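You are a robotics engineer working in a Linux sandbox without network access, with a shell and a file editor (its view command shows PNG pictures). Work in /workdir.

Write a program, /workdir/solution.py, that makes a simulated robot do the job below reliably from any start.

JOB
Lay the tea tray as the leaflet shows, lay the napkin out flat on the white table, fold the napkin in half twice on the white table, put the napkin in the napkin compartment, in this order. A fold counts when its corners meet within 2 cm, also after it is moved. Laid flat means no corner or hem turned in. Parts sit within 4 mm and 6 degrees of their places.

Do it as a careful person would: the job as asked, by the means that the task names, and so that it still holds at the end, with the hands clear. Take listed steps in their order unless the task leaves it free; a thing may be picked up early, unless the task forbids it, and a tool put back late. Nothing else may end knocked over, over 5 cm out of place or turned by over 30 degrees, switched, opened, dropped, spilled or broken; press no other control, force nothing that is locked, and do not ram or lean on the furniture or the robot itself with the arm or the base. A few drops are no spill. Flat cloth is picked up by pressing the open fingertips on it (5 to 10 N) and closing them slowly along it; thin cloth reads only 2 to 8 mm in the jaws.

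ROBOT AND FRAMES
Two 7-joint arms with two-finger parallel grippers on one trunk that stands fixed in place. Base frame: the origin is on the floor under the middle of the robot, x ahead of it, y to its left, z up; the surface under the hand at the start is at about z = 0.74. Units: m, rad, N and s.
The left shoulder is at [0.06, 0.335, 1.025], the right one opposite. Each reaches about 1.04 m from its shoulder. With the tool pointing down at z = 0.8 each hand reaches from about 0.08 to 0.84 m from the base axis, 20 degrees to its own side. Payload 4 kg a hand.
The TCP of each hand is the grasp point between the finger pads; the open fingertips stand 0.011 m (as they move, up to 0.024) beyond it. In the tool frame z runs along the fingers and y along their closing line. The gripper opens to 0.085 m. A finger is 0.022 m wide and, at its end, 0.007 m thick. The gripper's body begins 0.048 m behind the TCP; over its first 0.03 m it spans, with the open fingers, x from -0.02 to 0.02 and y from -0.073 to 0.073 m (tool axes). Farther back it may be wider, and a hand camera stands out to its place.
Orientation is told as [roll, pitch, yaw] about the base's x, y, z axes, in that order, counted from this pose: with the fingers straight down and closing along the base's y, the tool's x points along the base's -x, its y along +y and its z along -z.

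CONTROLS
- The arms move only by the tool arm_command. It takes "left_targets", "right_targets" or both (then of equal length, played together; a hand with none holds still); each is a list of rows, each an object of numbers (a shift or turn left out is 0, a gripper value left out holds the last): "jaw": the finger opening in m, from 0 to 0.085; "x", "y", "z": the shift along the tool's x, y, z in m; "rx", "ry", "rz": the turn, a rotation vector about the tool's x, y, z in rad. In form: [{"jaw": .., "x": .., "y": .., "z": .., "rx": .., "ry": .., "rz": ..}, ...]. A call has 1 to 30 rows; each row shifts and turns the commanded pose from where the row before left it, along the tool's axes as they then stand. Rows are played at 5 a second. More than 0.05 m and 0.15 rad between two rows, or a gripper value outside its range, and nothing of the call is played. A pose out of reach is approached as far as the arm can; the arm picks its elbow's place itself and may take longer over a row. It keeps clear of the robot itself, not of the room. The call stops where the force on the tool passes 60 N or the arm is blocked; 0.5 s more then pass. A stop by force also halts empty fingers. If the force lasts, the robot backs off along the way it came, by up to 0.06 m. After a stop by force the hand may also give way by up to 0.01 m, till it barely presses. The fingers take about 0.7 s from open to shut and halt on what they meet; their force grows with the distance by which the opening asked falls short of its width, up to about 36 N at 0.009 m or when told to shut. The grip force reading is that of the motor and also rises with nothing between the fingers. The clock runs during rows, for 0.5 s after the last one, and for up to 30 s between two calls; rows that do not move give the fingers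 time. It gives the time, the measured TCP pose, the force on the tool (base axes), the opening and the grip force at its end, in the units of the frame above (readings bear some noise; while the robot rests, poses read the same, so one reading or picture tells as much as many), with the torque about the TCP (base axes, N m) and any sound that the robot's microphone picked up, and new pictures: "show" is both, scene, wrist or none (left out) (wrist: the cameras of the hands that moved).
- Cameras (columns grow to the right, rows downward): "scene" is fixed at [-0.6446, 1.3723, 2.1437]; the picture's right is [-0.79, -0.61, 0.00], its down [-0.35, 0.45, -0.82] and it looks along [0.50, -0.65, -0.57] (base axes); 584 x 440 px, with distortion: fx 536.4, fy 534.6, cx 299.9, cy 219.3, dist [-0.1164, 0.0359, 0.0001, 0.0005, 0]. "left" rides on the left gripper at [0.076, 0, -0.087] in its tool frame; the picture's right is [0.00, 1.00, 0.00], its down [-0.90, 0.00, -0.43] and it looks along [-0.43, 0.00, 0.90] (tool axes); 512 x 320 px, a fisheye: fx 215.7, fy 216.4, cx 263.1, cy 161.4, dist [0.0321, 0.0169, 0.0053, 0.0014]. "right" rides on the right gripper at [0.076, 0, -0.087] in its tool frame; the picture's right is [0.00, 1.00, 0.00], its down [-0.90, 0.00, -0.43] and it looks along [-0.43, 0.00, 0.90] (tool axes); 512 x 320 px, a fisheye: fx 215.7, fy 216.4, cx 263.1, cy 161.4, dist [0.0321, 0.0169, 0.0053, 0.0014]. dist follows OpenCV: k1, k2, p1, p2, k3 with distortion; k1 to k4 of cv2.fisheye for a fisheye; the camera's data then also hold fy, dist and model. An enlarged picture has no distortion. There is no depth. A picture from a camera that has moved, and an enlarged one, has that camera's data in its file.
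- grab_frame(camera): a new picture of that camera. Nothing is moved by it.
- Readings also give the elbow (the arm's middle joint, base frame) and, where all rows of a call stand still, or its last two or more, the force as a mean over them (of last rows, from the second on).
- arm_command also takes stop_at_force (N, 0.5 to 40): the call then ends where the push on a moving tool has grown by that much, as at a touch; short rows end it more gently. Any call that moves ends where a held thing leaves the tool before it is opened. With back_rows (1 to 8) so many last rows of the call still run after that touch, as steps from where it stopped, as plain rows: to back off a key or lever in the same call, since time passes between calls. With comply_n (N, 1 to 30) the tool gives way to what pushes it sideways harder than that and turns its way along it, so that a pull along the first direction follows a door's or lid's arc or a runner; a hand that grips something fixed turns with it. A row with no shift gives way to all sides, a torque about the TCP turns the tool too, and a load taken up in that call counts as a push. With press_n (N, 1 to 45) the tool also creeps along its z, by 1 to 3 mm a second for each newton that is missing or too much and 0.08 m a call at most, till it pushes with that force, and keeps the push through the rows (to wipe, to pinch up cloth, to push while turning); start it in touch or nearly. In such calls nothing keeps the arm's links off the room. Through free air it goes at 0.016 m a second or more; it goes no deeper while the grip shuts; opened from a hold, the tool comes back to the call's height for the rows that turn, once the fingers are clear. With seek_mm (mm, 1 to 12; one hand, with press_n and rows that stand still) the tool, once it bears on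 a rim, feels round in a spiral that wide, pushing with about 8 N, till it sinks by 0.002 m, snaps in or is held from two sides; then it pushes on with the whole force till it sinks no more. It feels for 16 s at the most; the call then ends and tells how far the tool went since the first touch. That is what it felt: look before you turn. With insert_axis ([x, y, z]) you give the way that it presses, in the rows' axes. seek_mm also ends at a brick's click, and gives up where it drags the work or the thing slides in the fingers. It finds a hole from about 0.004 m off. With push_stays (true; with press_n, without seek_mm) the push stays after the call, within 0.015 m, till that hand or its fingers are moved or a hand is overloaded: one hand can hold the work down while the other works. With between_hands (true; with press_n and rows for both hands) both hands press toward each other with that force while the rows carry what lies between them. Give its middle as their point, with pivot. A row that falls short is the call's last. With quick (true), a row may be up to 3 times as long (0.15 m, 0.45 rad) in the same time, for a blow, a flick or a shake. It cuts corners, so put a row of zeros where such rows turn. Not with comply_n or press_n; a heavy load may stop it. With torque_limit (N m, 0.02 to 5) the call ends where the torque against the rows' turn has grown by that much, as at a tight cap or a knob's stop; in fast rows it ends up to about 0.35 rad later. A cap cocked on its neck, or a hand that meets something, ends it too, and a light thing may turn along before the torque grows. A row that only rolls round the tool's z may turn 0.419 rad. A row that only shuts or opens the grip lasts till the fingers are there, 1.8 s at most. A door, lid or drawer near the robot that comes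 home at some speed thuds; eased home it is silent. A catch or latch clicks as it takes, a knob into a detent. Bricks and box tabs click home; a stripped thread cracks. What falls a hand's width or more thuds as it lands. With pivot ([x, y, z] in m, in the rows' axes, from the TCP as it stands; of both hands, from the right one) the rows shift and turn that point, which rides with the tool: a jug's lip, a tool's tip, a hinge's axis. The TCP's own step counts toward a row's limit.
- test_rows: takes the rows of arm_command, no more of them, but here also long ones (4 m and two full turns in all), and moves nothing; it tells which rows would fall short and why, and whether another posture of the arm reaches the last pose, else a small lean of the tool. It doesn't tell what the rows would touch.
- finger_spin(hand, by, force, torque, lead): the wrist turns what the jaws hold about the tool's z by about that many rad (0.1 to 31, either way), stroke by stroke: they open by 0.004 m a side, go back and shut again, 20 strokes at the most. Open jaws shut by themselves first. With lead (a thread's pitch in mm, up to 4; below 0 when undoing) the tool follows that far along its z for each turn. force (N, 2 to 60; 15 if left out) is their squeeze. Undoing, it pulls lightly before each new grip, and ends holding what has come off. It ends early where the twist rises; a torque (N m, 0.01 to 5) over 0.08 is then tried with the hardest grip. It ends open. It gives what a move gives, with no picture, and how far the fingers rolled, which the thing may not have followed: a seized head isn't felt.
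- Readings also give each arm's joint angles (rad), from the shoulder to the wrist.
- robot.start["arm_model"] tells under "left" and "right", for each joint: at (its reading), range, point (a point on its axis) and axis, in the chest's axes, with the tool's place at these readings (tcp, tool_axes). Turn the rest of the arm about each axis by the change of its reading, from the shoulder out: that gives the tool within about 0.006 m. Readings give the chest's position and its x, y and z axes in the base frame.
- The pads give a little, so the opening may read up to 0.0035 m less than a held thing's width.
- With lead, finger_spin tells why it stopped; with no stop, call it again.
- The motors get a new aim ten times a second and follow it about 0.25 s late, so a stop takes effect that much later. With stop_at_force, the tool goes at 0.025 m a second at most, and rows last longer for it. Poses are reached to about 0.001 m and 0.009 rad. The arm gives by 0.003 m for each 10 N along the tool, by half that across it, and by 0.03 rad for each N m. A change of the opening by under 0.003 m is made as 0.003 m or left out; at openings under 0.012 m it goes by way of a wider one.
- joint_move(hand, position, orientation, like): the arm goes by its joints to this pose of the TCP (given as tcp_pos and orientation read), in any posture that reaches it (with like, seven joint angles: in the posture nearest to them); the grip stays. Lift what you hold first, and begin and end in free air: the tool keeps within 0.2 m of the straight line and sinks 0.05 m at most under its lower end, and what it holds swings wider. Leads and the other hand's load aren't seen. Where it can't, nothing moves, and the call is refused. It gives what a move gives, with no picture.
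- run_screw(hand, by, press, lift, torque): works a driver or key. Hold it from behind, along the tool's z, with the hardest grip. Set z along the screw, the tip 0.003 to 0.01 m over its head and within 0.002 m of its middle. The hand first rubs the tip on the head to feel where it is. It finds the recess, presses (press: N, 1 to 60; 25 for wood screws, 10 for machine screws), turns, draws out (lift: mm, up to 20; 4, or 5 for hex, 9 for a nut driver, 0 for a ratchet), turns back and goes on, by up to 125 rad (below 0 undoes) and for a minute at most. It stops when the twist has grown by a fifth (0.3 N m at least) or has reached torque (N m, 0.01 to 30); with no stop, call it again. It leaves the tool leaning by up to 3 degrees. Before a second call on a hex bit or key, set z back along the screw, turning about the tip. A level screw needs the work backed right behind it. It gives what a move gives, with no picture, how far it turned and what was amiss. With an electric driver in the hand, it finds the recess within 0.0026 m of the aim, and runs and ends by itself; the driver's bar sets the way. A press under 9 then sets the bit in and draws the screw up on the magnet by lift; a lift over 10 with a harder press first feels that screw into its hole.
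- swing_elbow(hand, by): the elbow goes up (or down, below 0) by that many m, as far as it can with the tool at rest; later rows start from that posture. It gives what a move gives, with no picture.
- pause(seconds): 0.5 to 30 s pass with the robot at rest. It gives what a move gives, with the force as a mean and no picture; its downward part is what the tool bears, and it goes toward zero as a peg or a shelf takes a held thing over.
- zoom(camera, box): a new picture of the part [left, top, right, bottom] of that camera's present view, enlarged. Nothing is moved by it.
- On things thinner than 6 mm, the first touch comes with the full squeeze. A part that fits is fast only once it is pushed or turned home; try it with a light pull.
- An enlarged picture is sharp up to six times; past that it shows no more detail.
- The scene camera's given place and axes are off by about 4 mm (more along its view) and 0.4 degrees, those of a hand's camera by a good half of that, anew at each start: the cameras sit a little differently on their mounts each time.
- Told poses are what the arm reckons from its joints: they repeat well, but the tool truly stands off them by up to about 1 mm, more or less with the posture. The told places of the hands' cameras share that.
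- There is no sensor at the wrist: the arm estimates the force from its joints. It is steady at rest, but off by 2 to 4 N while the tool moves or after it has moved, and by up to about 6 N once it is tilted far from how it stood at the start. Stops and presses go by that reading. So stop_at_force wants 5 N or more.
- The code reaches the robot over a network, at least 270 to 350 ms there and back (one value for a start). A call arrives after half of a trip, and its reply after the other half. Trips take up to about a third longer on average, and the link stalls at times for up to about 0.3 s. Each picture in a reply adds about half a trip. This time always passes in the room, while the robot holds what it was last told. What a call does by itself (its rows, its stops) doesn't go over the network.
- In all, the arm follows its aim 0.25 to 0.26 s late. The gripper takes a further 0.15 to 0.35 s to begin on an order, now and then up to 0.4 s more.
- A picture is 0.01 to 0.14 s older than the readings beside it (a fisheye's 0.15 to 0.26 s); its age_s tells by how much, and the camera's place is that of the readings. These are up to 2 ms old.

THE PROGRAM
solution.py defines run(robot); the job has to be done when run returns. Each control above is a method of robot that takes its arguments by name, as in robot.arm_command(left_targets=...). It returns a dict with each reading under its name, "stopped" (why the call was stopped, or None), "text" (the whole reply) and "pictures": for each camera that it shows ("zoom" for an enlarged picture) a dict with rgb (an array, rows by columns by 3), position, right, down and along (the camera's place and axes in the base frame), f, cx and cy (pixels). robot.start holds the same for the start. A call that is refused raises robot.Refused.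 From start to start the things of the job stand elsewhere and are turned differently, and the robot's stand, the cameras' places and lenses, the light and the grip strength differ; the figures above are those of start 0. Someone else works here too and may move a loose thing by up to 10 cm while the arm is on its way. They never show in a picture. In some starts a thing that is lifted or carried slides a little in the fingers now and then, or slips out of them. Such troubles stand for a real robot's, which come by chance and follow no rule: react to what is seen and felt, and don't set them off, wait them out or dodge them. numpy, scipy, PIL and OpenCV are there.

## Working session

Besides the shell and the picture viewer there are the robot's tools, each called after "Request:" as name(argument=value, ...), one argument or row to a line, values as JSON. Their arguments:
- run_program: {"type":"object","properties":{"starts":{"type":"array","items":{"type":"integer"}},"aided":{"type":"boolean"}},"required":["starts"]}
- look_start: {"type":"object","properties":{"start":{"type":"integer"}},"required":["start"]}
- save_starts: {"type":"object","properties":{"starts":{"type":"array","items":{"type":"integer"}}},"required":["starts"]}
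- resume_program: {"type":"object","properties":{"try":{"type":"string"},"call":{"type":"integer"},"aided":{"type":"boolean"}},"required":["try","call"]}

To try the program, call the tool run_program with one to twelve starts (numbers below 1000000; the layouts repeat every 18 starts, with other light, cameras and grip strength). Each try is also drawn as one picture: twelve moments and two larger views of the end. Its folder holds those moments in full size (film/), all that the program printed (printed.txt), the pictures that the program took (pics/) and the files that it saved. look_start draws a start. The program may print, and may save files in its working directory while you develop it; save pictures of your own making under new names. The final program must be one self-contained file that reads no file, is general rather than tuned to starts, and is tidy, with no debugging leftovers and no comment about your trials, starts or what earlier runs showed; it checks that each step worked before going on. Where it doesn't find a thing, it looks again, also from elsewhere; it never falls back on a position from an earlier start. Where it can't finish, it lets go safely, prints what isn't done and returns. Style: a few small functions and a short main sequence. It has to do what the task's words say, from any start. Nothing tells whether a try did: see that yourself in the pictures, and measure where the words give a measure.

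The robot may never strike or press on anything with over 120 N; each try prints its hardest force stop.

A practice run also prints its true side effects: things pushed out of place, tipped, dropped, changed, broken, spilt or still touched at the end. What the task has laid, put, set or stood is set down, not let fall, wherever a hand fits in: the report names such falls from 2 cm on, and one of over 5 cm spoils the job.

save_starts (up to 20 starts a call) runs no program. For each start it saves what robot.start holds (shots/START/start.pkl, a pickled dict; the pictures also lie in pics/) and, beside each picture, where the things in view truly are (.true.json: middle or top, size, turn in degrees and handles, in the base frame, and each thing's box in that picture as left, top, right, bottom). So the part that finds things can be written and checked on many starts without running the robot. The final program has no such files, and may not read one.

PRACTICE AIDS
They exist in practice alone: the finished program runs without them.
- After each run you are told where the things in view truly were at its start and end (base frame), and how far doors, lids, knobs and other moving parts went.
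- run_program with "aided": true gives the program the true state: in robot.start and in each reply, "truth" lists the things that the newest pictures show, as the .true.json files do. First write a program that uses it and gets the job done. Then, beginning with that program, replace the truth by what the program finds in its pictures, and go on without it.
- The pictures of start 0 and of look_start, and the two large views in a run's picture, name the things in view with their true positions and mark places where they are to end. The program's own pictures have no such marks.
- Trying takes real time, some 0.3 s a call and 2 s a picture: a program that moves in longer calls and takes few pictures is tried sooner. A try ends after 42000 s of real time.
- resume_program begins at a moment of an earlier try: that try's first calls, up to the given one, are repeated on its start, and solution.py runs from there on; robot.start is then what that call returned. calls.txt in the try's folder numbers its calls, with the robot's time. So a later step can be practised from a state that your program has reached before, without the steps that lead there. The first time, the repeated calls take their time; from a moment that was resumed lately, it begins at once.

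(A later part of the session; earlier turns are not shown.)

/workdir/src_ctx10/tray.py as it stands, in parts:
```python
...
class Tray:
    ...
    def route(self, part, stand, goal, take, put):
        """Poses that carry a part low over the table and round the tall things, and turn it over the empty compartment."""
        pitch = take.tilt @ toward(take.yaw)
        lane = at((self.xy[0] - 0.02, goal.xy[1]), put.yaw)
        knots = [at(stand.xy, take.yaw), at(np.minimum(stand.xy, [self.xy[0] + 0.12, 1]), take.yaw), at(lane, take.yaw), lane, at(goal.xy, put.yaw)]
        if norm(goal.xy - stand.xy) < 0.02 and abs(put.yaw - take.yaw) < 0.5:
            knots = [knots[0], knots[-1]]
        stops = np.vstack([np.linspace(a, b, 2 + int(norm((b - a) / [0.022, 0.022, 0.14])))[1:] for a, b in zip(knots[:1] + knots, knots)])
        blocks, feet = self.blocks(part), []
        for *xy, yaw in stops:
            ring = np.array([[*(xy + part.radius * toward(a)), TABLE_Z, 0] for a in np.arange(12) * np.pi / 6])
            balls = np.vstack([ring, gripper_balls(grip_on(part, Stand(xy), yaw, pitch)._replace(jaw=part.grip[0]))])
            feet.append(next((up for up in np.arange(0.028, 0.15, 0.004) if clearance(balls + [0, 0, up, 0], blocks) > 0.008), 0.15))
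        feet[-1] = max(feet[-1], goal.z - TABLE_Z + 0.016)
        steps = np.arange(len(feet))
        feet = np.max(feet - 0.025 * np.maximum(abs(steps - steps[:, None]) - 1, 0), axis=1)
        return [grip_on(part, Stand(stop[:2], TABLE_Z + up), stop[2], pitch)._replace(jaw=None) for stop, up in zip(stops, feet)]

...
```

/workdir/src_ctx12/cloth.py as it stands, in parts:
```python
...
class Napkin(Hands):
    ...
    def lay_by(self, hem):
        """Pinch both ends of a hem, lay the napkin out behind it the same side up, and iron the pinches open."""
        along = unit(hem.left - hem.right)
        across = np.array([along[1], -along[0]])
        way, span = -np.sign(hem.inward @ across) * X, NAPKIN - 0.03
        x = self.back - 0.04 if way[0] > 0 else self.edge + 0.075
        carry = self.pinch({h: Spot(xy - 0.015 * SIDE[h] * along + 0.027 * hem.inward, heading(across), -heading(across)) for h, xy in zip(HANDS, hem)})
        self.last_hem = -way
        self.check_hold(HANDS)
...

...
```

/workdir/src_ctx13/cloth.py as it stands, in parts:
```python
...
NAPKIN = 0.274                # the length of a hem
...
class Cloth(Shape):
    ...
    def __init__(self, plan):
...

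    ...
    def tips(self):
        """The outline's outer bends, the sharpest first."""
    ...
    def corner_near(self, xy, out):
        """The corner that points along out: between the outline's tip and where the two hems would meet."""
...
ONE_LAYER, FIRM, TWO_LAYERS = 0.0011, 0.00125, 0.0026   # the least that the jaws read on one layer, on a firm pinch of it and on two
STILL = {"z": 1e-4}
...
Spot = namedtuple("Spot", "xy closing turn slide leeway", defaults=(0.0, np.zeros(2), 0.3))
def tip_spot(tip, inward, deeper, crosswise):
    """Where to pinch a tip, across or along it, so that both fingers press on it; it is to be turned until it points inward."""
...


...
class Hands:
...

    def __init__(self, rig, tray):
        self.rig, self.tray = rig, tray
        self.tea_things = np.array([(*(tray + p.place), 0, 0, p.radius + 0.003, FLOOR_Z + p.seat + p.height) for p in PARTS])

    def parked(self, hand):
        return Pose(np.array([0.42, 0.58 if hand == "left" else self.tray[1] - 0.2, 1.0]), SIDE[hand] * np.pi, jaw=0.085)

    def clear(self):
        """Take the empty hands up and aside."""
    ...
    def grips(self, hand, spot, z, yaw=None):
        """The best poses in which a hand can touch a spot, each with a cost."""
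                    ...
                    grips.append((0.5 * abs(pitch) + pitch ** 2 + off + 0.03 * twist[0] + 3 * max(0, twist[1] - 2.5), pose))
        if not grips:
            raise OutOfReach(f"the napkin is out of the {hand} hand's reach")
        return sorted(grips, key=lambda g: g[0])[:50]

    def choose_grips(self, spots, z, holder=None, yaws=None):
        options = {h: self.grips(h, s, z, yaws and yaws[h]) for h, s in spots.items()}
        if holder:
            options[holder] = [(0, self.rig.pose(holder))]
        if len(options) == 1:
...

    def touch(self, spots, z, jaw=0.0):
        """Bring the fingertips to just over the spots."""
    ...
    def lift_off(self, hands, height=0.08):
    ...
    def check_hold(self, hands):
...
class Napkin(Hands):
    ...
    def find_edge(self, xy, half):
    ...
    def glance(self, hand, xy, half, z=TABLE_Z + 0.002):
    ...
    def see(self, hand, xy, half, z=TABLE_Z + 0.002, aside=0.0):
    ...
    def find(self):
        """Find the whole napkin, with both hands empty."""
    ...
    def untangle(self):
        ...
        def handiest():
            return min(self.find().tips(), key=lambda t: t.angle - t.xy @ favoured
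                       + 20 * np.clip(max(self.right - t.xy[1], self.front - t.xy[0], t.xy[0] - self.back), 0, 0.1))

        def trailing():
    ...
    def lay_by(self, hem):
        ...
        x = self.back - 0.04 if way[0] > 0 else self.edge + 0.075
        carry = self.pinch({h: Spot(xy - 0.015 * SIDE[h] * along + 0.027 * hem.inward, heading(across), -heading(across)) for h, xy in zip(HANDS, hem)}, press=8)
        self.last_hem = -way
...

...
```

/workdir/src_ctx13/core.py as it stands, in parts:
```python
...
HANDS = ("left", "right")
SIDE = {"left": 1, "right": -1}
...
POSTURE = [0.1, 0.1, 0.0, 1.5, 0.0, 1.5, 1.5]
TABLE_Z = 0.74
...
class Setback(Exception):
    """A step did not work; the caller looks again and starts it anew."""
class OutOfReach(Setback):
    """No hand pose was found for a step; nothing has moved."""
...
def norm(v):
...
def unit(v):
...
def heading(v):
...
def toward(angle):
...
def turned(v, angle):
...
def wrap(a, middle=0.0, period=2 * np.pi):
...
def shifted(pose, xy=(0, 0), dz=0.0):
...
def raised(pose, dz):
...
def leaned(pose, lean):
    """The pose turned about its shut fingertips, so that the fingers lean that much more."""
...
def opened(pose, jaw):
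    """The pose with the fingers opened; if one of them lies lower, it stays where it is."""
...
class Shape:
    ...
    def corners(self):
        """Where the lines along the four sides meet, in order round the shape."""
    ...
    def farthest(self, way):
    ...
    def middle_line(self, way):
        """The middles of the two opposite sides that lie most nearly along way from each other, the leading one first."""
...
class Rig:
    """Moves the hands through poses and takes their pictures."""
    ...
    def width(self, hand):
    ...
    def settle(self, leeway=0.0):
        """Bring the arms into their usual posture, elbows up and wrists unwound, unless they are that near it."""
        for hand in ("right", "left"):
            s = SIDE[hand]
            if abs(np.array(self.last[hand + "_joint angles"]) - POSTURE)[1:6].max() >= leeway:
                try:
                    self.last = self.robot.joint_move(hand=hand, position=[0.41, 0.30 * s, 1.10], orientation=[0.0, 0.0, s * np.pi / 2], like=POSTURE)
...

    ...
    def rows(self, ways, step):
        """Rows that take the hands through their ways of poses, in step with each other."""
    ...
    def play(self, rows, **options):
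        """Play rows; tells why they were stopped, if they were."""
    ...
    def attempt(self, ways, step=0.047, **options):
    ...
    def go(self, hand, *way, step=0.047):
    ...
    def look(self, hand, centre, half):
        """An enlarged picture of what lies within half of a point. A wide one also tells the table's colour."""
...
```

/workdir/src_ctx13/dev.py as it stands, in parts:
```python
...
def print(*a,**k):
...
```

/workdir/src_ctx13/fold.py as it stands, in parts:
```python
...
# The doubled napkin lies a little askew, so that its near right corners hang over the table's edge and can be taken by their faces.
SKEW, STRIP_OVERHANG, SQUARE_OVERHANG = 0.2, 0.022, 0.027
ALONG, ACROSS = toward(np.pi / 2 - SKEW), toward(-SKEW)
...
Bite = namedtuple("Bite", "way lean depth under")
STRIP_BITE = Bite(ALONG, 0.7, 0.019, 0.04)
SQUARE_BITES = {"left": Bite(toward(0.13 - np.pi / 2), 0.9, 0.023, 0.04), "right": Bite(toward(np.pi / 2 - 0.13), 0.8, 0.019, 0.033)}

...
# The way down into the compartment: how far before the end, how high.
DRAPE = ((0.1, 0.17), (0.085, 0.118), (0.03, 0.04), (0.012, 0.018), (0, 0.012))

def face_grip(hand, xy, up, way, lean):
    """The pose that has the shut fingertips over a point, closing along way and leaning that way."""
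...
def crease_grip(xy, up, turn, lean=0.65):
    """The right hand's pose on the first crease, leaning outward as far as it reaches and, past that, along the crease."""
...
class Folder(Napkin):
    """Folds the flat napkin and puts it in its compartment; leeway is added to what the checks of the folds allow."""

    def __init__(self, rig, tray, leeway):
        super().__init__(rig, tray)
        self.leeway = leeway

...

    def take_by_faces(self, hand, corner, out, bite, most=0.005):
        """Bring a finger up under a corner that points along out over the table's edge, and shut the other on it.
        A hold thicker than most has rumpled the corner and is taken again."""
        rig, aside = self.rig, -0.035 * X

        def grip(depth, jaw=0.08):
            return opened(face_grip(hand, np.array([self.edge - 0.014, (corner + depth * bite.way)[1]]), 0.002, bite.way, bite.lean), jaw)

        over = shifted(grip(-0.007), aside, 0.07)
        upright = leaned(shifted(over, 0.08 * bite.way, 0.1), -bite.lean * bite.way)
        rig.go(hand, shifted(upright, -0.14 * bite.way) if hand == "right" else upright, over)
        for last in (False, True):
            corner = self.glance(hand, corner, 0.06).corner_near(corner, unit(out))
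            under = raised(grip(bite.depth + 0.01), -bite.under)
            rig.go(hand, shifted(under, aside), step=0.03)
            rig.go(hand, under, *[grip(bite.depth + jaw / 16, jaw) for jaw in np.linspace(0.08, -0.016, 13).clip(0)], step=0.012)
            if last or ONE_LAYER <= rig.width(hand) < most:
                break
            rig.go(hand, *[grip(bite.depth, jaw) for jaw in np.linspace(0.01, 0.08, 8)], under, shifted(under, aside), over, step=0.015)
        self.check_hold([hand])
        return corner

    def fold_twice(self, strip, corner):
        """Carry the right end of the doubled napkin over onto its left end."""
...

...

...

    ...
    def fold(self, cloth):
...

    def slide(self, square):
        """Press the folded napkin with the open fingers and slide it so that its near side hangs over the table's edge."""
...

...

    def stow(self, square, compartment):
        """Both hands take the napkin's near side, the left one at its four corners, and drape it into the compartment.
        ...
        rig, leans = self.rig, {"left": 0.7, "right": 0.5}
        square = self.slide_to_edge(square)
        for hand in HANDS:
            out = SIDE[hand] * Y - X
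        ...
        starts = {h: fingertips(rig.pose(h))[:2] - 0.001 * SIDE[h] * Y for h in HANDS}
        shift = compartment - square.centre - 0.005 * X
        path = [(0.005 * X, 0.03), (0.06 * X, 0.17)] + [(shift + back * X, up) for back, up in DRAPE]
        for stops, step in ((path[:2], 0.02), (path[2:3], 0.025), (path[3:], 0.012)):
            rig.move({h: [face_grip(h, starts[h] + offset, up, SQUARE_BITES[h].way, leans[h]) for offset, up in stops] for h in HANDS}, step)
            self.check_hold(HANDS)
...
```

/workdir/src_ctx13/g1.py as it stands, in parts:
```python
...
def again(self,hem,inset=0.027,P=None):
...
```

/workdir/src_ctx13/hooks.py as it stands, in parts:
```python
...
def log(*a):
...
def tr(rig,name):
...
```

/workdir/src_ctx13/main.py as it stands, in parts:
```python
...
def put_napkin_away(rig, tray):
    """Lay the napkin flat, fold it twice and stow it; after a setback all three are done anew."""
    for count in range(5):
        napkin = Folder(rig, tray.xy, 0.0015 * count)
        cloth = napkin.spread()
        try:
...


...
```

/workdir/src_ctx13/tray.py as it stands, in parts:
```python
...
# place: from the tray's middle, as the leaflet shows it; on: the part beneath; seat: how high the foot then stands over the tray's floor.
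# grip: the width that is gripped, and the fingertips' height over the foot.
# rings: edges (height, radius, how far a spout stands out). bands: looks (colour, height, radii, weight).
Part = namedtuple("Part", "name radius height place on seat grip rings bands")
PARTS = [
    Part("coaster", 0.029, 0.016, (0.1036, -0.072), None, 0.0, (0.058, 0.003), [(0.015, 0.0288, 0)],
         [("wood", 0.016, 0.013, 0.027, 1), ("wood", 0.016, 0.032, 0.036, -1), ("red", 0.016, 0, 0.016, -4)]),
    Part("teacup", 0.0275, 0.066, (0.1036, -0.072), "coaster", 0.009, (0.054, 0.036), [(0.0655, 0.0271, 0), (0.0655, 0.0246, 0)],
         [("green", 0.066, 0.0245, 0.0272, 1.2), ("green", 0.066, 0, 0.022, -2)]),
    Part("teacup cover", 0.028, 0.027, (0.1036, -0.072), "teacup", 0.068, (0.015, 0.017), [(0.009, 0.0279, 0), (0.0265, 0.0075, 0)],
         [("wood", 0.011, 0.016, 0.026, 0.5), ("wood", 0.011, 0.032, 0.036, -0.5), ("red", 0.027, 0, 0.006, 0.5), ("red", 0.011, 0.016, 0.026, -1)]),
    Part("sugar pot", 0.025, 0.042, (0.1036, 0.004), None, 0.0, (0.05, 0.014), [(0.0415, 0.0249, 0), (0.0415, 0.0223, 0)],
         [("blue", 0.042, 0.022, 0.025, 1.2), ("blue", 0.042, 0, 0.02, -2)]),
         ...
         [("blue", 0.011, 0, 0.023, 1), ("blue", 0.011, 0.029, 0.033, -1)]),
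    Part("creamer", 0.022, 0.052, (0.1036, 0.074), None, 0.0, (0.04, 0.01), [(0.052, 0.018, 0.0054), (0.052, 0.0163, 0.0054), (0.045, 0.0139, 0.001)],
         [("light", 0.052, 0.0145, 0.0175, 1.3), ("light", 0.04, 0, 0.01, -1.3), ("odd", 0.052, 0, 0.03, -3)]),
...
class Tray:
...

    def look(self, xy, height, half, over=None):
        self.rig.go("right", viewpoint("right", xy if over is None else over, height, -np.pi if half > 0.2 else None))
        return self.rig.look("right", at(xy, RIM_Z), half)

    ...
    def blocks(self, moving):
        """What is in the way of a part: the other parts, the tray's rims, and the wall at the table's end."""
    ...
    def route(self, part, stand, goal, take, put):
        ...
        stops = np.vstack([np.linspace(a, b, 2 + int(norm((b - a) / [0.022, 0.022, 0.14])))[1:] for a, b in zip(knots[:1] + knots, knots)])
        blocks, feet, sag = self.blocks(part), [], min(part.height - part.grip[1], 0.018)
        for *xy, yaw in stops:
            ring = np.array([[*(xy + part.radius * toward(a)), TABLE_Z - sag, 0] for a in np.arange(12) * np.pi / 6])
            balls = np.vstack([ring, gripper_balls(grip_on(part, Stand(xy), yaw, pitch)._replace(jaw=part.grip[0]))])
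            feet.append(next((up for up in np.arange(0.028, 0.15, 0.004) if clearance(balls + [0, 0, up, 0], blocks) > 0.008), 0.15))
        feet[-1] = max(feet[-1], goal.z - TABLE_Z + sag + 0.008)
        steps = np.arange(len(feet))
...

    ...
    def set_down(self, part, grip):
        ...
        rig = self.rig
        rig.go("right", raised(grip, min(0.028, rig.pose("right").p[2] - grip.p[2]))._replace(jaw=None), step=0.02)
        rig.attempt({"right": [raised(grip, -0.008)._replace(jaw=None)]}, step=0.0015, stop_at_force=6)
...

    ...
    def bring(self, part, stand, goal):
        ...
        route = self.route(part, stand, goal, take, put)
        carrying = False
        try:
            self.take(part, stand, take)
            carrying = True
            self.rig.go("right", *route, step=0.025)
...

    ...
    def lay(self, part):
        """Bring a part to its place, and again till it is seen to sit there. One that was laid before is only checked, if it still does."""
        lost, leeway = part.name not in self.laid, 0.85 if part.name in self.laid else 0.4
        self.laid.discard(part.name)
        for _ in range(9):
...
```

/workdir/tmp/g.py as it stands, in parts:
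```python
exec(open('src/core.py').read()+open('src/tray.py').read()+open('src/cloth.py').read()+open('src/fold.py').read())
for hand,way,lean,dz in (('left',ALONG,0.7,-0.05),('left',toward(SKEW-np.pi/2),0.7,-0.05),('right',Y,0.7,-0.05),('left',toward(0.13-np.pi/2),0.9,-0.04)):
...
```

View /workdir/tmp/b.png

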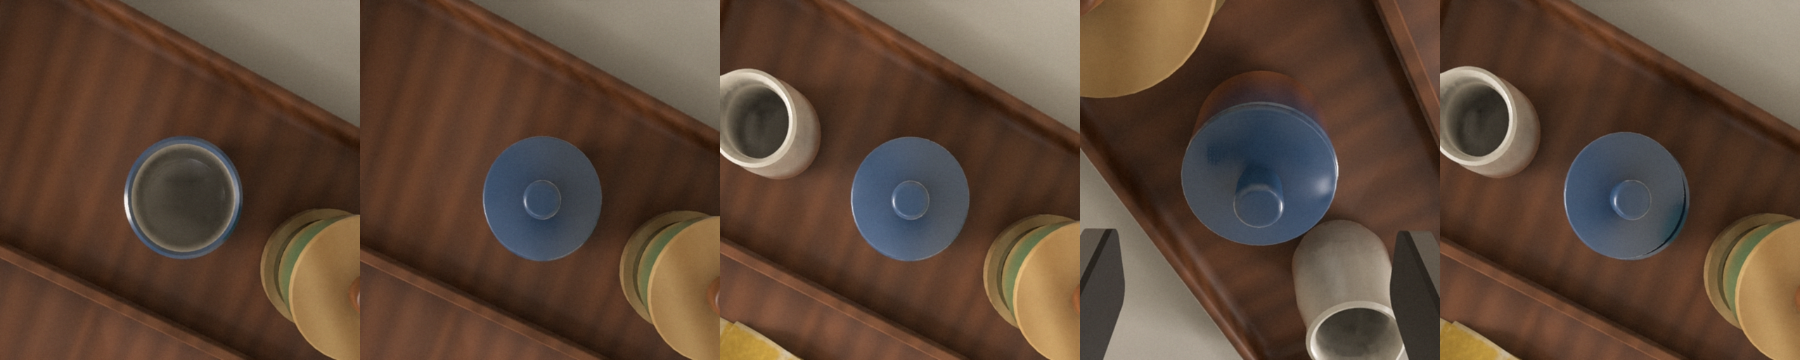

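```bash
cd /workdir && python3 - <<'EOF'
import glob,re,collections
for run in ('066','069','071'):
    R=[]
    for d in sorted(glob.glob(f'runs/{run}_start*')):
        L=[l.strip() for l in open(d+'/log.txt')]
        for i,l in enumerate(L):
            if l.startswith('DO lay_by'):
                for m in L[i+1:i+4]:
                    if m.startswith('DO'): break
                    if m.startswith('pinched'):
                        R.append([float(x) for x in re.findall(r'jaw (\S+)',m)]); break
    cls=lambda j:'miss' if j<1.1 else 'weak' if j<1.4 else 'ok' if j<3.4 else 'thick'
    print(run,len(R),'L',dict(collections.Counter(cls(r[0]) for r in R)),'R',dict(collections.Counter(cls(r[1]) for r in R)))
EOF
python3 sm.py 071 s; grep -n -B6 -m1 "out of the left" runs/071_start143/log.txt | cut -c1-200
```

```text
066 98 L {'ok': 97, 'thick': 1} R {'ok': 93, 'thick': 3, 'miss': 2}
069 45 L {'ok': 43, 'miss': 2} R {'ok': 43, 'thick': 2}
071 51 L {'ok': 46, 'thick': 4, 'miss': 1} R {'ok': 50, 'weak': 1}
== 126 v0:.22 U p2.4 p3.5 p1.0 p2.4 v6:.85 L[1,0] p2.1/2.1 g0,5,26,0 v7:.95 B g0,7,11,0 v8:.96 B g0,5,14,0 v9:.97 L[0.1,1] p2.1/2.1 g1,11,-3,10 v10:.93 L[-0,1] p2.1/2.1 g11,6,6,3 v11:.95 B g13,6,5,3 v12:.95 L[-1,0] p2.4/2.1 g9,4,1,3 v13:.95 L[-1,-0] p2.1/2.4 g9,7,-2,2 v14:.92 B g12,8,-3,3 v15:.92 L[-1,0.1] p9.5/2.1 g8,8,-1,3 v16:.94 L[-1,0] p10.5/2.1 g8,5,1,3 v17:.94 L[0,1] p4.9/2.1 {the held thing left the tool; the commanded pose is now the } {the left hand has no proper hold of the napkin} v18:.20 U p3.2 p0.3 p0.0 p2.1 p2.4 p1.0 p2.1 p2.1 <TIME UP>
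== 128 v0:.23 U p3.2 p3.2 p0.0 p1.6 p1.6 p2.7 p1.9 g-0,1,14,8 v11:.89 B {the napkin is out of the left hand's reach} g-0,1,14,8 v12:.89 L[0.1,1] p1.6/1.9 g10,1,2,4 v13:.98 L[-0,1] p1.9/1.6 g6,2,-4,2 <FLAT 1705> FOLD_ONCE FOLD_TWICE STOW {the held thing left the tool; the commanded pose is now the } <DONE 2531> {PRINT The tray is laid and the folded napkin lies in its com} <FIRST END 2544> v24:.26 U p1.6 p1.9 p1.1 p1.6 p2.4 p1.9 v35:.78 L[-0.2,1] p1.6/1.9 g19,2,9,0 v36:.89 B v36:.89 B {the napkin is out of the left hand's reach} g11,3,8,0 v37:.89 B v37:.89 B g11,2,9,0 v38:.89 L[0.1,1] p1.9/1.9 <TIME UP>
== 129 {the sugar pot lid is not where it was} v0:.22 U p2.0 p2.4 p1.4 {the left hand has no proper hold of the napkin} v5:.21 U p2.0 p0.0 p1.7 p8.2 p1.7 p1.4 {the left hand has no proper hold of the napkin} v15:.18 U p2.0 p2.4 p2.0 p2.0 v22:.79 L[1,0] p2.0/1.7 v23:.82 L[-1,-0] p2.0/2.0 g7,2,5,0 <FLAT 2627> FOLD_ONCE FOLD_TWICE STOW {the folded napkin would not slide to the table's edge} v34:.24 U p0.7 p2.0 p2.4 p2.0 p2.7 p2.4 <TIME UP>
== 130 v0:.25 U p2.0 p1.5 p2.4 p2.0 p1.5 v9:.48 L[-0.2,-1] {the arm would meet the other arm; short by 0.044 m and 0.017} v9:.48 L[-1,-0] p2.0/2.0 g16,1,1,2 v10:.99 B g6,1,-0,1 <FLAT 1418> FOLD_ONCE FOLD_TWICE STOW {the held thing left the tool; the commanded pose is now the } {the held thing left the tool; the commanded pose is now the } {the folded napkin would not slide to the table's edge} {the napkin was not found} {the napkin was not found} {lay the napkin flat,fold it twice and put it in its compartm} <FIRST END 2701>
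== 133 v0:.25 U p1.9 p2.6 p1.9 v5:.72 L[0,1] p2.6/1.9 g-0,19,9,2 v6:.91 B v6:.91 B g0,4,9,2 v7:.92 B g0,5,15,2 v8:.90 L[-0.1,1] p1.9/2.6 g3,0,2,4 <FLAT 1435> FOLD_ONCE FOLD_TWICE STOW {ELBOW gap 0.076 t 766.4} <DONE 2246> {PRINT The tray is laid and the folded napkin lies in its com} <FIRST END 2345> v19:.26 U p1.9 p1.9 p4.5 p1.9 p1.3 {the held thing left the tool; the commanded pose is now the } {the held thing left the tool; the commanded pose is now the } v29:.19 U p2.6 p2.9 p2.9 p3.2 p2.9 p2.6 {the left hand could not take a corner} <TIME UP>
== 134 v0:.19 U p2.5 p2.5 p2.5 p1.7 p2.0 p8.1 p2.0 v12:.82 L[1,-0] p1.7/2.0 g-2,7,2,-0 v13:.91 L[-0.1,-1] p2.0/2.5 g-0,4,19,3 v14:.96 B g-1,4,13,3 v15:.97 B g-0,4,16,2 v16:.96 L[-0,1] p2.0/2.0 g1,8,3,13 v17:.93 L[-0,1] p1.7/1.1 {the held thing left the tool; the commanded pose is now the } {the held thing left the tool; the commanded pose is now the } v18:.27 U p2.8 p1.7 p2.5 p2.0 p1.7 p2.0 v29:.58 L[-1,-0] p2.0/2.5 v30:.62 L[1,0.3] p2.0/2.0 <TIME UP>
== 136 {the coaster has been moved} {ELBOW gap 0.091 t 261.2} {joint 1,7 at its end (1 is at the shoulder); short by 0.002 } {ELBOW gap 0.029 t 283.2} {the arm was blocked (upper arm on something outside); the co} {ELBOW gap 0.041 t 287.7} {the right hand did not get to its place} {joint 1,7 at its end (1 is at the shoulder); short by 0.001 } {ELBOW gap 0.029 t 332.6} {the arm was blocked (upper arm on something outside); the co} {ELBOW gap 0.036 t 337.1} {the right hand did not get to its place} {joint 1,7 at its end (1 is at the shoulder); short by 0.001 } {ELBOW gap 0.029 t 381.6} {ELBOW gap 0.042 t 386.1} {joint 1,7 at its end (1 is at the shoulder); short by 0.002 } {ELBOW gap 0.038 t 429.4} {the arm was blocked (upper arm on something outside); the co} {ELBOW gap 0.049 t 434.9}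 {the arm was blocked (upper arm on something outside); the co} {the arm was blocked (upper arm on something outside); the co} {the creamer is not where it was} {the creamer is not where it was} {lay the tea tray; lay the napkin flat,fold it twice and put } <FIRST END 656> v0:.21 U p2.0 p2.4 p2.0 p0.0 p1.5 p3.2 p1.5 v11:.82 L[1,0.1] p2.0/1.5 g4,23,3,1 v12:.97 B g4,31,2,0 v13:.97 L[1,-0] p2.0/2.0 g4,16,2,1 v14:1.00 L[-1,0] p2.0/1.5 g4,10,1,0 v15:.97 B g4,13,2,1 v16:.97 L[0.1,-1] p2.0/2.0 g-1,3,19,3 v17:.98 L[-0,1] p0.0/2.0 {the left hand has no proper hold of the napkin} v18:.50 U p2.0 p2.0 p1.5 g14,2,1,1 v23:.89 B g16,2,1,2 v24:.93 L[-1,0.1] v24:.93 L[0.1,1] p7.6/1.5 g1,15,-1,2 v25:.96 L[1,-0.1] p2.0/2.0 g4,15,2,5 v26:.94 B g2,18,2,4 v27:.97 L[-0.2,1] p1.5/2.0 g3,3,17,4 v28:.98 L[0.1,1] p2.0/2.0 <TIME UP>
== 137 v0:.24 U p1.9 p2.4 p2.4 p1.9 p1.6 g0,-4,2,2 v9:.92 L[0,1] p1.9/1.9 g2,4,-1,3 <FLAT 1276> FOLD_ONCE FOLD_TWICE STOW {ELBOW gap 0.088 t 693.5} <DONE 2151> {PRINT The tray is laid and the folded napkin lies in its com} <FIRST END 2165> v20:.26 U p1.9 p2.4 p1.9 v26:.88 L[1,-0] p1.9/2.4 g2,2,1,2 <FLAT 2847> FOLD_ONCE FOLD_TWICE STOW {ELBOW gap 0.087 t 1064.7} <DONE 3801>
== 139 v0:.23 U p4.0 p1.9 p0.8 p1.6 p2.9 p1.6 v9:.87 L[0.1,1] p1.6/1.6 g0,-2,11,2 v10:.92 B g-1,1,9,2 v11:.91 L[-0,1] p1.6/1.9 g2,2,11,6 v12:.91 L[0,1] p1.9/1.6 g0,4,1,5 v13:.98 L[-0.1,1] p1.9/1.9 g6,8,3,1 v14:.97 L[-0.1,1] p1.6/1.9 g2,4,6,2 <FLAT 2391> FOLD_ONCE FOLD_TWICE STOW {the held thing left the tool; the commanded pose is now the } {the held thing left the tool; the commanded pose is now the } {the folded napkin would not slide to the table's edge} v27:.06 U {the napkin was not found} {the napkin was not found} v51:.07 U v84:.06 U v90:.06 U v99:.06 U v117:.06 U {lay the napkin flat,fold it twice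 and put it in its compartm} <FIRST END 3829>
== 140 v0:.26 U p2.4 p2.0 p2.0 p2.0 p1.2 p2.4 v10:.49 L[-1,0] p2.4/2.4 v11:.43 U p2.4 p2.4 p1.6 v16:.76 L[0.1,1] p2.0/2.0 g2,7,-2,3 v17:.95 L[-0.1,1] p2.0/2.0 g4,3,7,-0 v18:.95 L[0.1,1] p2.0/2.0 g3,8,-1,3 <FLAT 2691> FOLD_ONCE FOLD_TWICE STOW {ELBOW gap 0.036 t 1018.1} <DONE 3665> {PRINT The tray is laid and the folded napkin lies in its com} <FIRST END 3678>
== 141 v0:.20 U p1.9 p1.9 p1.9 p2.5 p1.5 v9:.67 L[1,0.1] p1.5/1.9 v10:.87 L[0.2,1] p1.9/1.9 g2,16,2,4 v11:.90 B g2,13,2,5 v12:.91 L[0.2,-1] p1.9/1.5 g8,0,6,2 v13:.89 L[-1,0.1] p1.9/1.5 g3,3,3,2 v14:.91 L[0,1] p3.1/1.9 g3,3,2,4 v15:.88 L[-0,1] p1.9/1.9 g2,4,1,10 v16:.99 B g2,4,1,7 <FLAT 2481> FOLD_ONCE FOLD_TWICE STOW {the held thing left the tool; the commanded pose is now the } {the folded napkin would not slide to the table's edge} v27:.20 U p2.5 p1.9 p2.5 p1.9 p1.9 p1.9 <TIME UP>
== 143 {the teacup is not where it was} v0:.22 U p2.5 p3.6 p2.5 p2.8 p3.1 p3.1 p2.8 p3.1 p2.5 v14:.47 U {the napkin is out of the left hand's reach} v16:.47 U {the napkin is out of the left hand's reach} v18:.47 U v20:.47 U v22:.47 U v24:.47 U v26:.47 U v28:.47 U v30:.47 U v32:.47 U v34:.47 U p3.1 p3.1 p1.1 p2.8 p2.0 v41:.58 L[0.3,0.9] p2.5/2.0 g4,11,-6,4 v42:.94 B g3,7,-5,5 v43:.95 L[-0,1] p2.0/2.0 g5,6,-1,2 <FLAT 3163> FOLD_ONCE FOLD_TWICE STOW {ELBOW gap 0.059 t 1181.9} <DONE 4007> {PRINT The tray is laid and the folded napkin lies in its com} <FIRST END 4020>
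36-VIEW 13 t 539.2 area 0.37 sides [201, 213, 293, 54] misfit [21, 23] over 159 79 open 0.38 hems [196, 202, 225, 255] z [12, 1, 20, 1] top 28
37-  pinched t 547.8 real 1687 | l jaw 2.5 p [0.47, 0.27, 0.793] yaw 133 tilt 0 F [2, 1, 0]
38-  stretch to 0.220 got 0.229
39-VIEW 14 t 567.1 area 0.47 sides [198, 103, 333, 255] misfit [67, 58] over 50 194 open 0.47 hems [149, 255, 247, 256] z [7, 17, 1, 6] top 34
40-DO untangle real 1784
41-VIEW 15 t 574.4 area 0.47 sides [196, 108, 333, 254] misfit [70, 59] over 50 194 open 0.47 hems [149, 255, 247, 256] z [7, 17, 1, 6] top 34
42:PRINT Spreading the napkin: the napkin is out of the left hand's reach
```

```bash
cd /workdir && python3 tmp/s4.py stow 069 071 | cut -c1-170; python3 tmp/s4.py fold2 069 071 | cut -c1-130
```

```text
069 108 x [-21, -16, -19, -19] y [-2, -3, 0, -2] z [-2, -3, -5, -10] -> 3.2 85.3 B-A [5,-1,-3] C-D [3,2,3] D [0,0,20] A-D [-4,2,5] S 7
069 108 x [-22, -5, -18, -13] y [-10, -15, -2, 0] z [6, 8, 3, -7] -> 2.9 85.3 B-A [16,-4,-9] C-D [-3,2,4] D [0,0,16] A-D [-9,-1,2] S 19
069 109 x [-22, -18, -21, -22] y [-5, 0, -3, 0] z [-1, 0, -2, -3] -> 2.9 85.2 B-A [6,3,0] C-D [-1,0,1] D [0,0,16] A-D [-2,2,6] S 9
069 113 x [-22, -16, -17, -17] y [-5, 0, -8, -4] z [1, -5, -12, -13] -> 3.3 85.2 B-A [6,3,1] C-D [-2,4,5] D [0,0,9] A-D [-5,6,9] S 13
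069 114 x [-20, -16, -13, -16] y [-4, -9, 0, -2] z [4, 0, -6, -11] -> 3.1 85.3 B-A [5,0,-2] C-D [2,4,4] D [0,0,16] A-D [-7,0,4] S 10
069 114 x [-22, -18, -14, -13] y [-9, -8, 0, -2] z [1, -1, -8, -13] -> 3.1 84.9 B-A [3,0,-2] C-D [-1,4,6] D [0,0,15] A-D [-7,1,6] S 9
069 114 x [-14, -10, -20, -21] y [-1, 0, -1, -6] z [-2, 3, -5, -5] -> 2.5 85.3 B-A [-25,-2,-6] C-D [-5,8,10] D [0,0,-4] A-D [26,17,24] S 39
069 117 x [-19, -15, -20, -17] y [-2, -3, 0, 0] z [3, 0, -4, -11] -> 3.2 85.3 B-A [5,0,-2] C-D [0,2,2] D [0,0,21] A-D [-3,2,5] S 6
069 117 x [-22, -15, -18, -14] y [-9, -1, -2, 0] z [3, 5, 5, -4] -> 2.9 85.3 B-A [10,7,4] C-D [-4,-13,36] D [0,0,-16] A-D [-8,-17,35] S 40
069 118 x [-24, -22, -20, -14] y [-12, -24, -3, 0] z [0, 1, -5, -13] -> 2.9 85.3 B-A [2,-14,-17] C-D [-1,0,1] D [0,0,23] A-D [-6,-2,0] S 24
069 120 x [-25, -18, -16, -12] y [-13, 0, -8, -1] z [4, -2, -2, -5] -> 2.7 85.1 B-A [13,10,8] C-D [-4,-2,1] D [0,0,18] A-D [-19,-8,-2] S 21
069 120 x [-15, -14, -20, 5] y [-9, -1, -2, 0] z [6, 7, -8, 1] -> 2.7 85.1 B-A [3,6,5] C-D [-27,-13,16] D [0,0,1] A-D [-20,-15,14] S 34
069 122 x [-8, -23, -25, -19] y [-67, -17, -8, 0] z [1, 10, -1, -13] -> 2.4 84.8 B-A [1,55,29] C-D [-3,-3,-2] D [0,0,22]
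069 123 x [-16, -17, -20, -19] y [0, -5, 0, -16] z [2, 1, -8, -13] -> 2.9 85.1 B-A [0,3,1] C-D [10,15,16] D [0,0,6] A-D [3,8,11] S 24
069 124 x [-19, -14, -19, -20] y [-5, 0, -9, -3] z [3, 0, 1, -8] -> 3.2 85.2 B-A [4,-16,-20] C-D [4,-1,-3] D [0,0,11] A-D [4,13,15] S 26
069 124 x [-21, -19, -20, -12] y [-6, -8, 0, -3] z [-1, -3, -4, -12] -> 3.2 85.2 B-A [3,0,-1] C-D [-6,4,6] D [0,0,10] A-D [-9,1,5] S 10
071 128 x [-17, -25, -18, -18] y [-24, 0, -3, -1] z [17, -2, -7, -9] -> 3.2 85.3 B-A [-18,19,15] C-D [1,1,1] D [0,0,19] A-D [14,-16,-11] S 30
071 133 x [-25, -23, -20, -14] y [-8, -8, 0, -1] z [-7, -9, -12, -17] -> 3.2 85.1 B-A [1,-1,-2] C-D [-24,14,13] D [0,0,13] A-D [-28,9,12] S 32
071 137 x [-27, -19, -27, -17] y [-11, 0, -13, -2] z [-12, -2, -13, -14] -> 3.2 85.3 B-A [16,11,5] C-D [-9,-7,-4] D [0,0,17] A-D [-13,-5,0] S 20
071 137 x [-21, -19, -22, -20] y [-20, 0, -2, -1] z [5, -6, -8, -8] -> 4.1 85.3 B-A [-4,16,11] C-D [-2,-1,0] D [0,0,18] A-D [3,-14,-8] S 20
071 140 x [-27, -16, -21, -18] y [-7, 0, -10, -2] z [2, -7, -8, -9] -> 3.6 85.3 B-A [9,6,2] C-D [-3,-5,-3] D [0,0,20] A-D [-7,-2,2] S 12
071 143 x [-30, -24, -21, -15] y [-12, -11, -2, 0] z [-8, -8, -4, -17] -> 3.1 85.1 B-A [8,1,-1] C-D [-14,13,12] D [0,0,8] A-D [-31,3,8] S 32
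069 108 x [-22, -19] y [0, 9] z [-4, 1] -> 2.0 2.0 B-A [3,5,-6] C-D [3,
069 108 x [-22, -19] y [0, 10] z [-11, -6] -> 2.0 1.7 B-A [18,-1,-4] C-D [
069 109 x [-22, -22] y [2, 0] z [-9, -2] -> 1.9 1.9 B-A [0,-2,3] C-D [0,
069 113 x [-14, -19] y [1, 0] z [-12, 4] -> 2.1 2.1 B-A [1,-2,3] C-D [0,
069 114 x [-18, -16] y [0, 17] z [-5, -1] -> 1.9 1.9 B-A [4,10,-12] C-D [
069 114 x [-23, -22] y [0, 10] z [-4, -1] -> 1.9 1.9 B-A [0,3,-3] C-D [4,
069 114 x [-23, -22] y [0, 4] z [-3, -2] -> 1.9 1.9 B-A [2,1,-2] C-D [1,
069 117 x [-23, -18] y [0, 8] z [-4, 12] -> 2.5 2.2 B-A [4,2,-1] C-D [1,
069 117 x [-23, -24] y [7, 0] z [-4, 0] -> 2.2 2.2 B-A [-1,-5,6] C-D [0
069 118 x [-17, -21] y [0, 3] z [-8, 2] -> 2.3 2.1 B-A [-1,11,-11] C-D 
069 119 x [-20, -20] y [0, 2] z [-5, 1] -> 2.4 2.0 B-A [5,9,-12] C-D [0
069 120 x [-17, -19] y [10, 0] z [-13, -7] -> 1.9 1.9 B-A [1,-7,9] C-D [-5
069 120 x [-18, -21] y [1, 0] z [-3, -4] -> 1.9 1.9 B-A [-4,-1,4] C-D [-
069 122 x [-23, -23] y [2, 0] z [-5, -1] -> 8.8 2.0 B-A [-1,-6,6] C-D [-
069 123 x [-21, -20] y [0, 12] z [-1, 0] -> 2.0 2.0 B-A [-5,7,-7] C-D [8
069 124 x [-23, -25] y [3, 0] z [-8, 1] -> 2.4 2.0 B-A [0,-2,3] C-D [3,
069 124 x [-24, -21] y [0, 11] z [-6, 4] -> 2.4 2.0 B-A [0,2,-2] C-D [1,
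071 128 x [-14, -19] y [4, 0] z [-18, -6] -> 1.6 1.6 B-A [-14,-5,31] C-D 
071 129 x [-13, -11] y [0, 16] z [-8, 5] -> 2.0 2.0 B-A [-5,10,-10] C-D 
071 130 x [-22, -20] y [0, 9] z [-13, 5] -> 2.4 2.0 B-A [-13,0,26] C-D [
071 133 x [-16, -16] y [0, 10] z [-4, -4] -> 1.9 1.9 B-A [-6,6,-5] C-D [-
071 137 x [-22, -20] y [8, 0] z [1, 2] -> 2.4 1.9 B-A [3,-6,7] C-D [-9
071 137 x [13, 17] y [0, 3] z [99, 105] -> 2.4 1.9 B-A [-15,-11,17] C-D
071 139 x [-23, -23] y [0, 1] z [-7, -2] -> 1.9 1.9 B-A [-2,-1,3] C-D [0
071 140 x [-18, -22] y [8, 0] z [-11, 6] -> 2.0 2.0 B-A [-3,-6,8] C-D [-
071 141 x [-18, -19] y [0, 4] z [-9, -9] -> 1.9 1.9 B-A [-7,2,0] C-D [-6
071 143 x [-19, -19] y [0, 10] z [-10, -3] -> 2.0 2.0 B-A [2,2,-3] C-D [3,
```

```bash
cd /workdir && python3 - <<'EOF'
def sub(f,a,b,n=1):
    s=open(f).read(); assert s.count(a)>=1,(f,a); assert n==0 or s.count(a)==n,(f,a,s.count(a)); open(f,'w').write(s.replace(a,b))
# core
sub('src/core.py','''        """Bring the arms into their usual posture, elbows up and wrists unwound, unless they are that near it."""
        for hand in ("right", "left"):
            s = SIDE[hand]
            if abs(np.array(self.last[hand + "_joint angles"]) - POSTURE)[1:6].max() >= leeway:''','''        """Bring the arms into their usual posture, elbows up and wrists unwound, unless they are that near it.
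        An upper arm that leans back may turn over at the shoulder."""
        for hand in ("right", "left"):
            s, joints = SIDE[hand], np.array(self.last[hand + "_joint angles"])
            if joints[1] < 0 or abs(joints - POSTURE)[:6].max() >= leeway:''')
# tray
s=open('src/tray.py').read()
s=s.replace('# grip: the width that is gripped, and the fingertips\' height over the foot.','# grip: the width that is gripped, and the fingertips\' height over the foot. sag: how far it may slide down in the fingers.')
s=s.replace('"name radius height place on seat grip rings bands"','"name radius height place on seat grip sag rings bands"')
for a,b in (('(0.058, 0.003), ','(0.058, 0.003), 0.013, '),('(0.054, 0.036), ','(0.054, 0.036), 0.018, '),('(0.015, 0.017), ','(0.015, 0.017), 0.01, '),('(0.05, 0.014), ','(0.05, 0.014), 0.018, '),('(0.04, 0.01), ','(0.04, 0.01), 0.034, '),
            ('(0.1036, -0.072)','(0.103, -0.0725)'),('(0.1036, 0.004)','(0.103, 0.0035)'),('(0.1036, 0.074)','(0.1034, 0.074)')):
    assert a in s,a; s=s.replace(a,b)
open('src/tray.py','w').write(s)
sub('src/tray.py','blocks, feet, sag = self.blocks(part), [], min(part.height - part.grip[1], 0.018)','blocks, feet = self.blocks(part), []')
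sub('src/tray.py','TABLE_Z - sag, 0]','TABLE_Z - part.sag, 0]')
sub('src/tray.py','goal.z - TABLE_Z + sag + 0.008','goal.z - TABLE_Z + part.sag + 0.008')
sub('src/tray.py','raised(grip, min(0.028, rig.pose("right").p[2] - grip.p[2]))','raised(grip, min(part.sag + 0.01, rig.pose("right").p[2] - grip.p[2]))')
sub('src/tray.py','''    def look(self, xy, height, half, over=None):
''','''    def look(self, xy, height, half, over=None):
        self.rig.settle(1.6)
''')
sub('src/tray.py','''        carrying = False
        try:
''','''        carrying = False
        self.rig.settle(1.6)
        try:
''')
sub('src/tray.py','''        lost, leeway = part.name not in self.laid, 0.85 if part.name in self.laid else 0.4
''','''        lost = part.name not in self.laid
        leeway = 0.4 if lost else 1.25 if part.on else 0.85
''')
# cloth
sub('src/cloth.py','''        if not grips:
            raise OutOfReach(f"the napkin is out of the {hand} hand's reach")
        return sorted''','''        return sorted''')
sub('src/cloth.py','''        if holder:
            options[holder] = [(0''','''        if not all(options.values()):
            raise OutOfReach("the napkin is out of a hand's reach")
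        if holder:
            options[holder] = [(0''')
sub('src/cloth.py','''            return min(self.find().tips(), key=lambda t: t.angle - t.xy @ favoured
                       + 20 * np.clip(max(self.right - t.xy[1], self.front - t.xy[0], t.xy[0] - self.back), 0, 0.1))
''','''            tips = sorted(self.find().tips(), key=lambda t: t.angle - t.xy @ favoured
                          + 20 * np.clip(max(self.right - t.xy[1], self.front - t.xy[0], t.xy[0] - self.back), 0, 0.1))
            return next((t for t in tips if self.grips("left", tip_spot(t, -Y, 0.0, True), TABLE_Z)), tips[0])
''')
sub('src/cloth.py','for h, xy in zip(HANDS, hem)}, press=8)','for h, xy in zip(HANDS, hem)})')
sub('src/cloth.py','''    def __init__(self, rig, tray):
        super().__init__(rig, tray)
        self.clear()
        self.edge = self.find_edge(tray + [-0.2, 0.5], 0.13)
''','''    def __init__(self, rig, tray, edge):
        super().__init__(rig, tray)
        self.clear()
        self.edge = edge or self.find_edge(tray + [-0.2, 0.5], 0.13)
''')
# fold
sub('src/fold.py','0.2, 0.022, 0.027','0.2, 0.022, 0.022')
sub('src/fold.py','Bite(ALONG, 0.7, 0.019, 0.04)','Bite(ALONG, 0.7, 0.019, 0.042)')
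sub('src/fold.py','0.9, 0.023, 0.04), "right": Bite(toward(np.pi / 2 - 0.13), 0.8, 0.019, 0.033)','0.9, 0.023, 0.042), "right": Bite(toward(np.pi / 2 - 0.13), 0.8, 0.019, 0.033)')
sub('src/fold.py','''    def __init__(self, rig, tray, leeway):
        super().__init__(rig, tray)
''','''    def __init__(self, rig, tray, edge, leeway):
        super().__init__(rig, tray, edge)
''')
s=open('src/fold.py').read()
a=s.index('    def take_by_faces'); b=s.index('    def fold_twice')
s=s[:a]+'''    def take_by_faces(self, hand, corner, out, bite, most=0.005):
        """Bring a finger up under a corner that points along out over the table's edge, and shut the other on it.
        A hold thicker than most has rumpled the corner and is taken again."""
        rig = self.rig

        def grip(depth, up=0.0, jaw=0.085):
            return opened(face_grip(hand, np.array([self.edge - 0.014, (corner + depth * bite.way)[1]]), 0.002 + up, bite.way, bite.lean), jaw)

        over = shifted(grip(-0.007, 0.07), -0.035 * X)
        upright = leaned(shifted(over, 0.08 * bite.way, 0.1), -bite.lean * bite.way)
        rig.go(hand, shifted(upright, -0.14 * bite.way) if hand == "right" else upright, over)
        for last in (False, True):
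            corner = self.glance(hand, corner, 0.06).corner_near(corner, unit(out))
            beyond, under = shifted(grip(-0.015, -bite.under), -0.01 * X), grip(bite.depth - 0.006, -bite.under)
            rig.go(hand, beyond, step=0.03)
            rig.go(hand, under, *[grip(bite.depth + jaw / 16, 0, jaw) for jaw in np.linspace(0.085, -0.017, 13).clip(0)], step=0.012)
            if last or ONE_LAYER <= rig.width(hand) < most:
                break
            rig.go(hand, *[grip(bite.depth, 0, jaw) for jaw in np.linspace(0.01, 0.085, 8)], under, beyond, over, step=0.015)
        self.check_hold([hand])
        return corner

'''+s[b:]
a=s.index('    def slide(self'); b=s.index('    def stow(')
s=s[:a]+'''    def slide(self, corner, along):
        """Press the folded napkin with the open fingers and slide it so that its four corners hang over the table's edge."""
        start = corner - 0.058 * along + 0.042 * turned(along, -np.pi / 2)
        end = np.array([self.edge - SQUARE_OVERHANG + 0.042, max(start[1], 0.6 - 0.9 * self.edge)])
        turn = wrap(np.pi / 2 - heading(along))
        self.touch({"left": Spot(start, heading(along), turn, end - start, 0)}, TABLE_Z + 0.009, 0.075)
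        pose = self.rig.pose("left")
        slide = self.rig.rows({"left": [shifted(pose, end - start)._replace(yaw=pose.yaw + turn)]}, 0.006)
        self.rig.play({"left": [STILL] * 6 + slide["left"] + [STILL]}, press_n=7)
        self.lift_off(["left"])
        return self.see("left", end + 0.026 * X - 0.01 * Y, 0.13, TABLE_Z + 0.005)

    def slide_to_edge(self, square):
        """Slide the folded napkin till its near side overhangs. As that side droops, its place is reckoned from the far one."""
        depth = None
        for _ in range(4):
            along = unit(np.subtract(*square.middle_line(Y)))
            across = turned(along, -np.pi / 2)
            far = max(square.corners(), key=lambda c: c @ (along + across))
            depth = depth or (far - square.corner_near(square.farthest(along - across), unit(along - across))) @ across
            corner = far - depth * across
            if abs(corner[0] - self.edge + SQUARE_OVERHANG) < 0.005 and abs(along[0]) < 0.05:
                return square, far - NAPKIN / 4 * (along + across)
            square = self.slide(corner, along)
        raise Setback("the folded napkin would not slide to the table's edge")

'''+s[b:]
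s=s.replace('        square = self.slide_to_edge(square)\n','        square, centre = self.slide_to_edge(square)\n')
s=s.replace('''        shift = compartment - square.centre - 0.005 * X
        path = [(0.005 * X, 0.03), (0.06 * X, 0.17)] + [(shift + back * X, up) for back, up in DRAPE]
        for stops, step in ((path[:2], 0.02), (path[2:3], 0.025), (path[3:], 0.012)):
''','''        shift = compartment - centre - 0.005 * X
        legs = [([(0.005 * X, 0.03), (0.06 * X, 0.17)], 0.02)]
        legs += [([(offset, 0.17)], 0.025) for offset in np.linspace(0.06 * X, shift + 0.1 * X, 4)[1:]]
        for stops, step in legs + [([(shift + back * X, up) for back, up in DRAPE], 0.012)]:
''')
s=s.replace('DRAPE = ((0.1, 0.17), (0.085','DRAPE = ((0.085')
open('src/fold.py','w').write(s)
sub('src/main.py','''    for count in range(5):
        napkin = Folder(rig, tray.xy, 0.0015 * count)
''','''    napkin = None
    for count in range(5):
        napkin = Folder(rig, tray.xy, napkin and napkin.edge, 0.0015 * count)
''')
EOF
cat > src/k3.py <<'EOF'
def run(robot):
    rig=Rig(robot)
    tray=np.array(tr(rig,'white table')['top'][:2])-[0.14,0.2]; log(tray)
    rig.settle()
    edge=tray[0]-0.21
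    nap=Folder(rig,tray,edge,0)
    K=np.array([edge - 0.022, max(0.02, nap.right - 0.01, 0.31 - 0.8 * edge)])
    y3=max(K[1]+0.27,0.66-0.9*edge)
    def probe(hand,y,bite):
        way,lean=bite.way,bite.lean
        def grip(depth,up=0.0): return opened(face_grip(hand, np.array([edge - 0.014, y+depth*way[1]]), 0.002+up, way, lean), 0.085)
        over = shifted(grip(-0.007,0.07), -0.035 * X)
        upright = leaned(shifted(over, 0.08 * way, 0.1), -lean * way)
        try:
            rig.go(hand, shifted(upright, -0.14 * way) if hand == "right" else upright,over)
            beyond, under = shifted(grip(-0.015, -bite.under), -0.01 * X), grip(bite.depth - 0.006, -bite.under)
            rig.go(hand,beyond,step=0.03)
            e=norm(rig.pose(hand).p-beyond.p); t=norm(rig.pose(hand).tilt-beyond.tilt)
            rig.go(hand,shifted(under,-0.008*X),step=0.012)
            r=rig.attempt({hand:[shifted(under,0.012*X)]},step=0.0015,stop_at_force=6)
            log(hand,'skew %.2f lean %.1f'%(way[0],lean),'err %.3f tilt err %.2f'%(e,t),'gap %.1f'%(1000*(rig.pose(hand).p[0]-under.p[0])),'stop' if r else 'free',np.round(rig.last[hand+'_contact_force']).tolist(),np.round(rig.last[hand+'_joint angles'],1).tolist())
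            rig.go(hand,shifted(under,-0.008*X),beyond,over)
        except Setback as e: log(hand,way[0],lean,'SETBACK',e)
    rig.go('right',crease_grip(K+0.122*ACROSS+0.016*ALONG,0.1,0,0.3),crease_grip(K+0.122*ACROSS+0.016*ALONG,0.03,0))
    probe('left',K[1],STRIP_BITE)
    rig.go('left',leaned(shifted(rig.pose('left'),0.08*ALONG,0.1),-0.7*ALONG))
    rig.go('left',nap.parked('left')); nap.clear()
    probe('left',y3,SQUARE_BITES['left'])
    rig.go('left',face_grip('left',np.array([edge-0.014,y3-0.024]),0.01,toward(0.13-np.pi/2),0.9)._replace(jaw=0.0))
    probe('right',y3-0.137,SQUARE_BITES['right'])
    log('OK')
EOF
./mk.sh tray cloth fold hooks k3
```

```text
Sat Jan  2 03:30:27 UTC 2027
```

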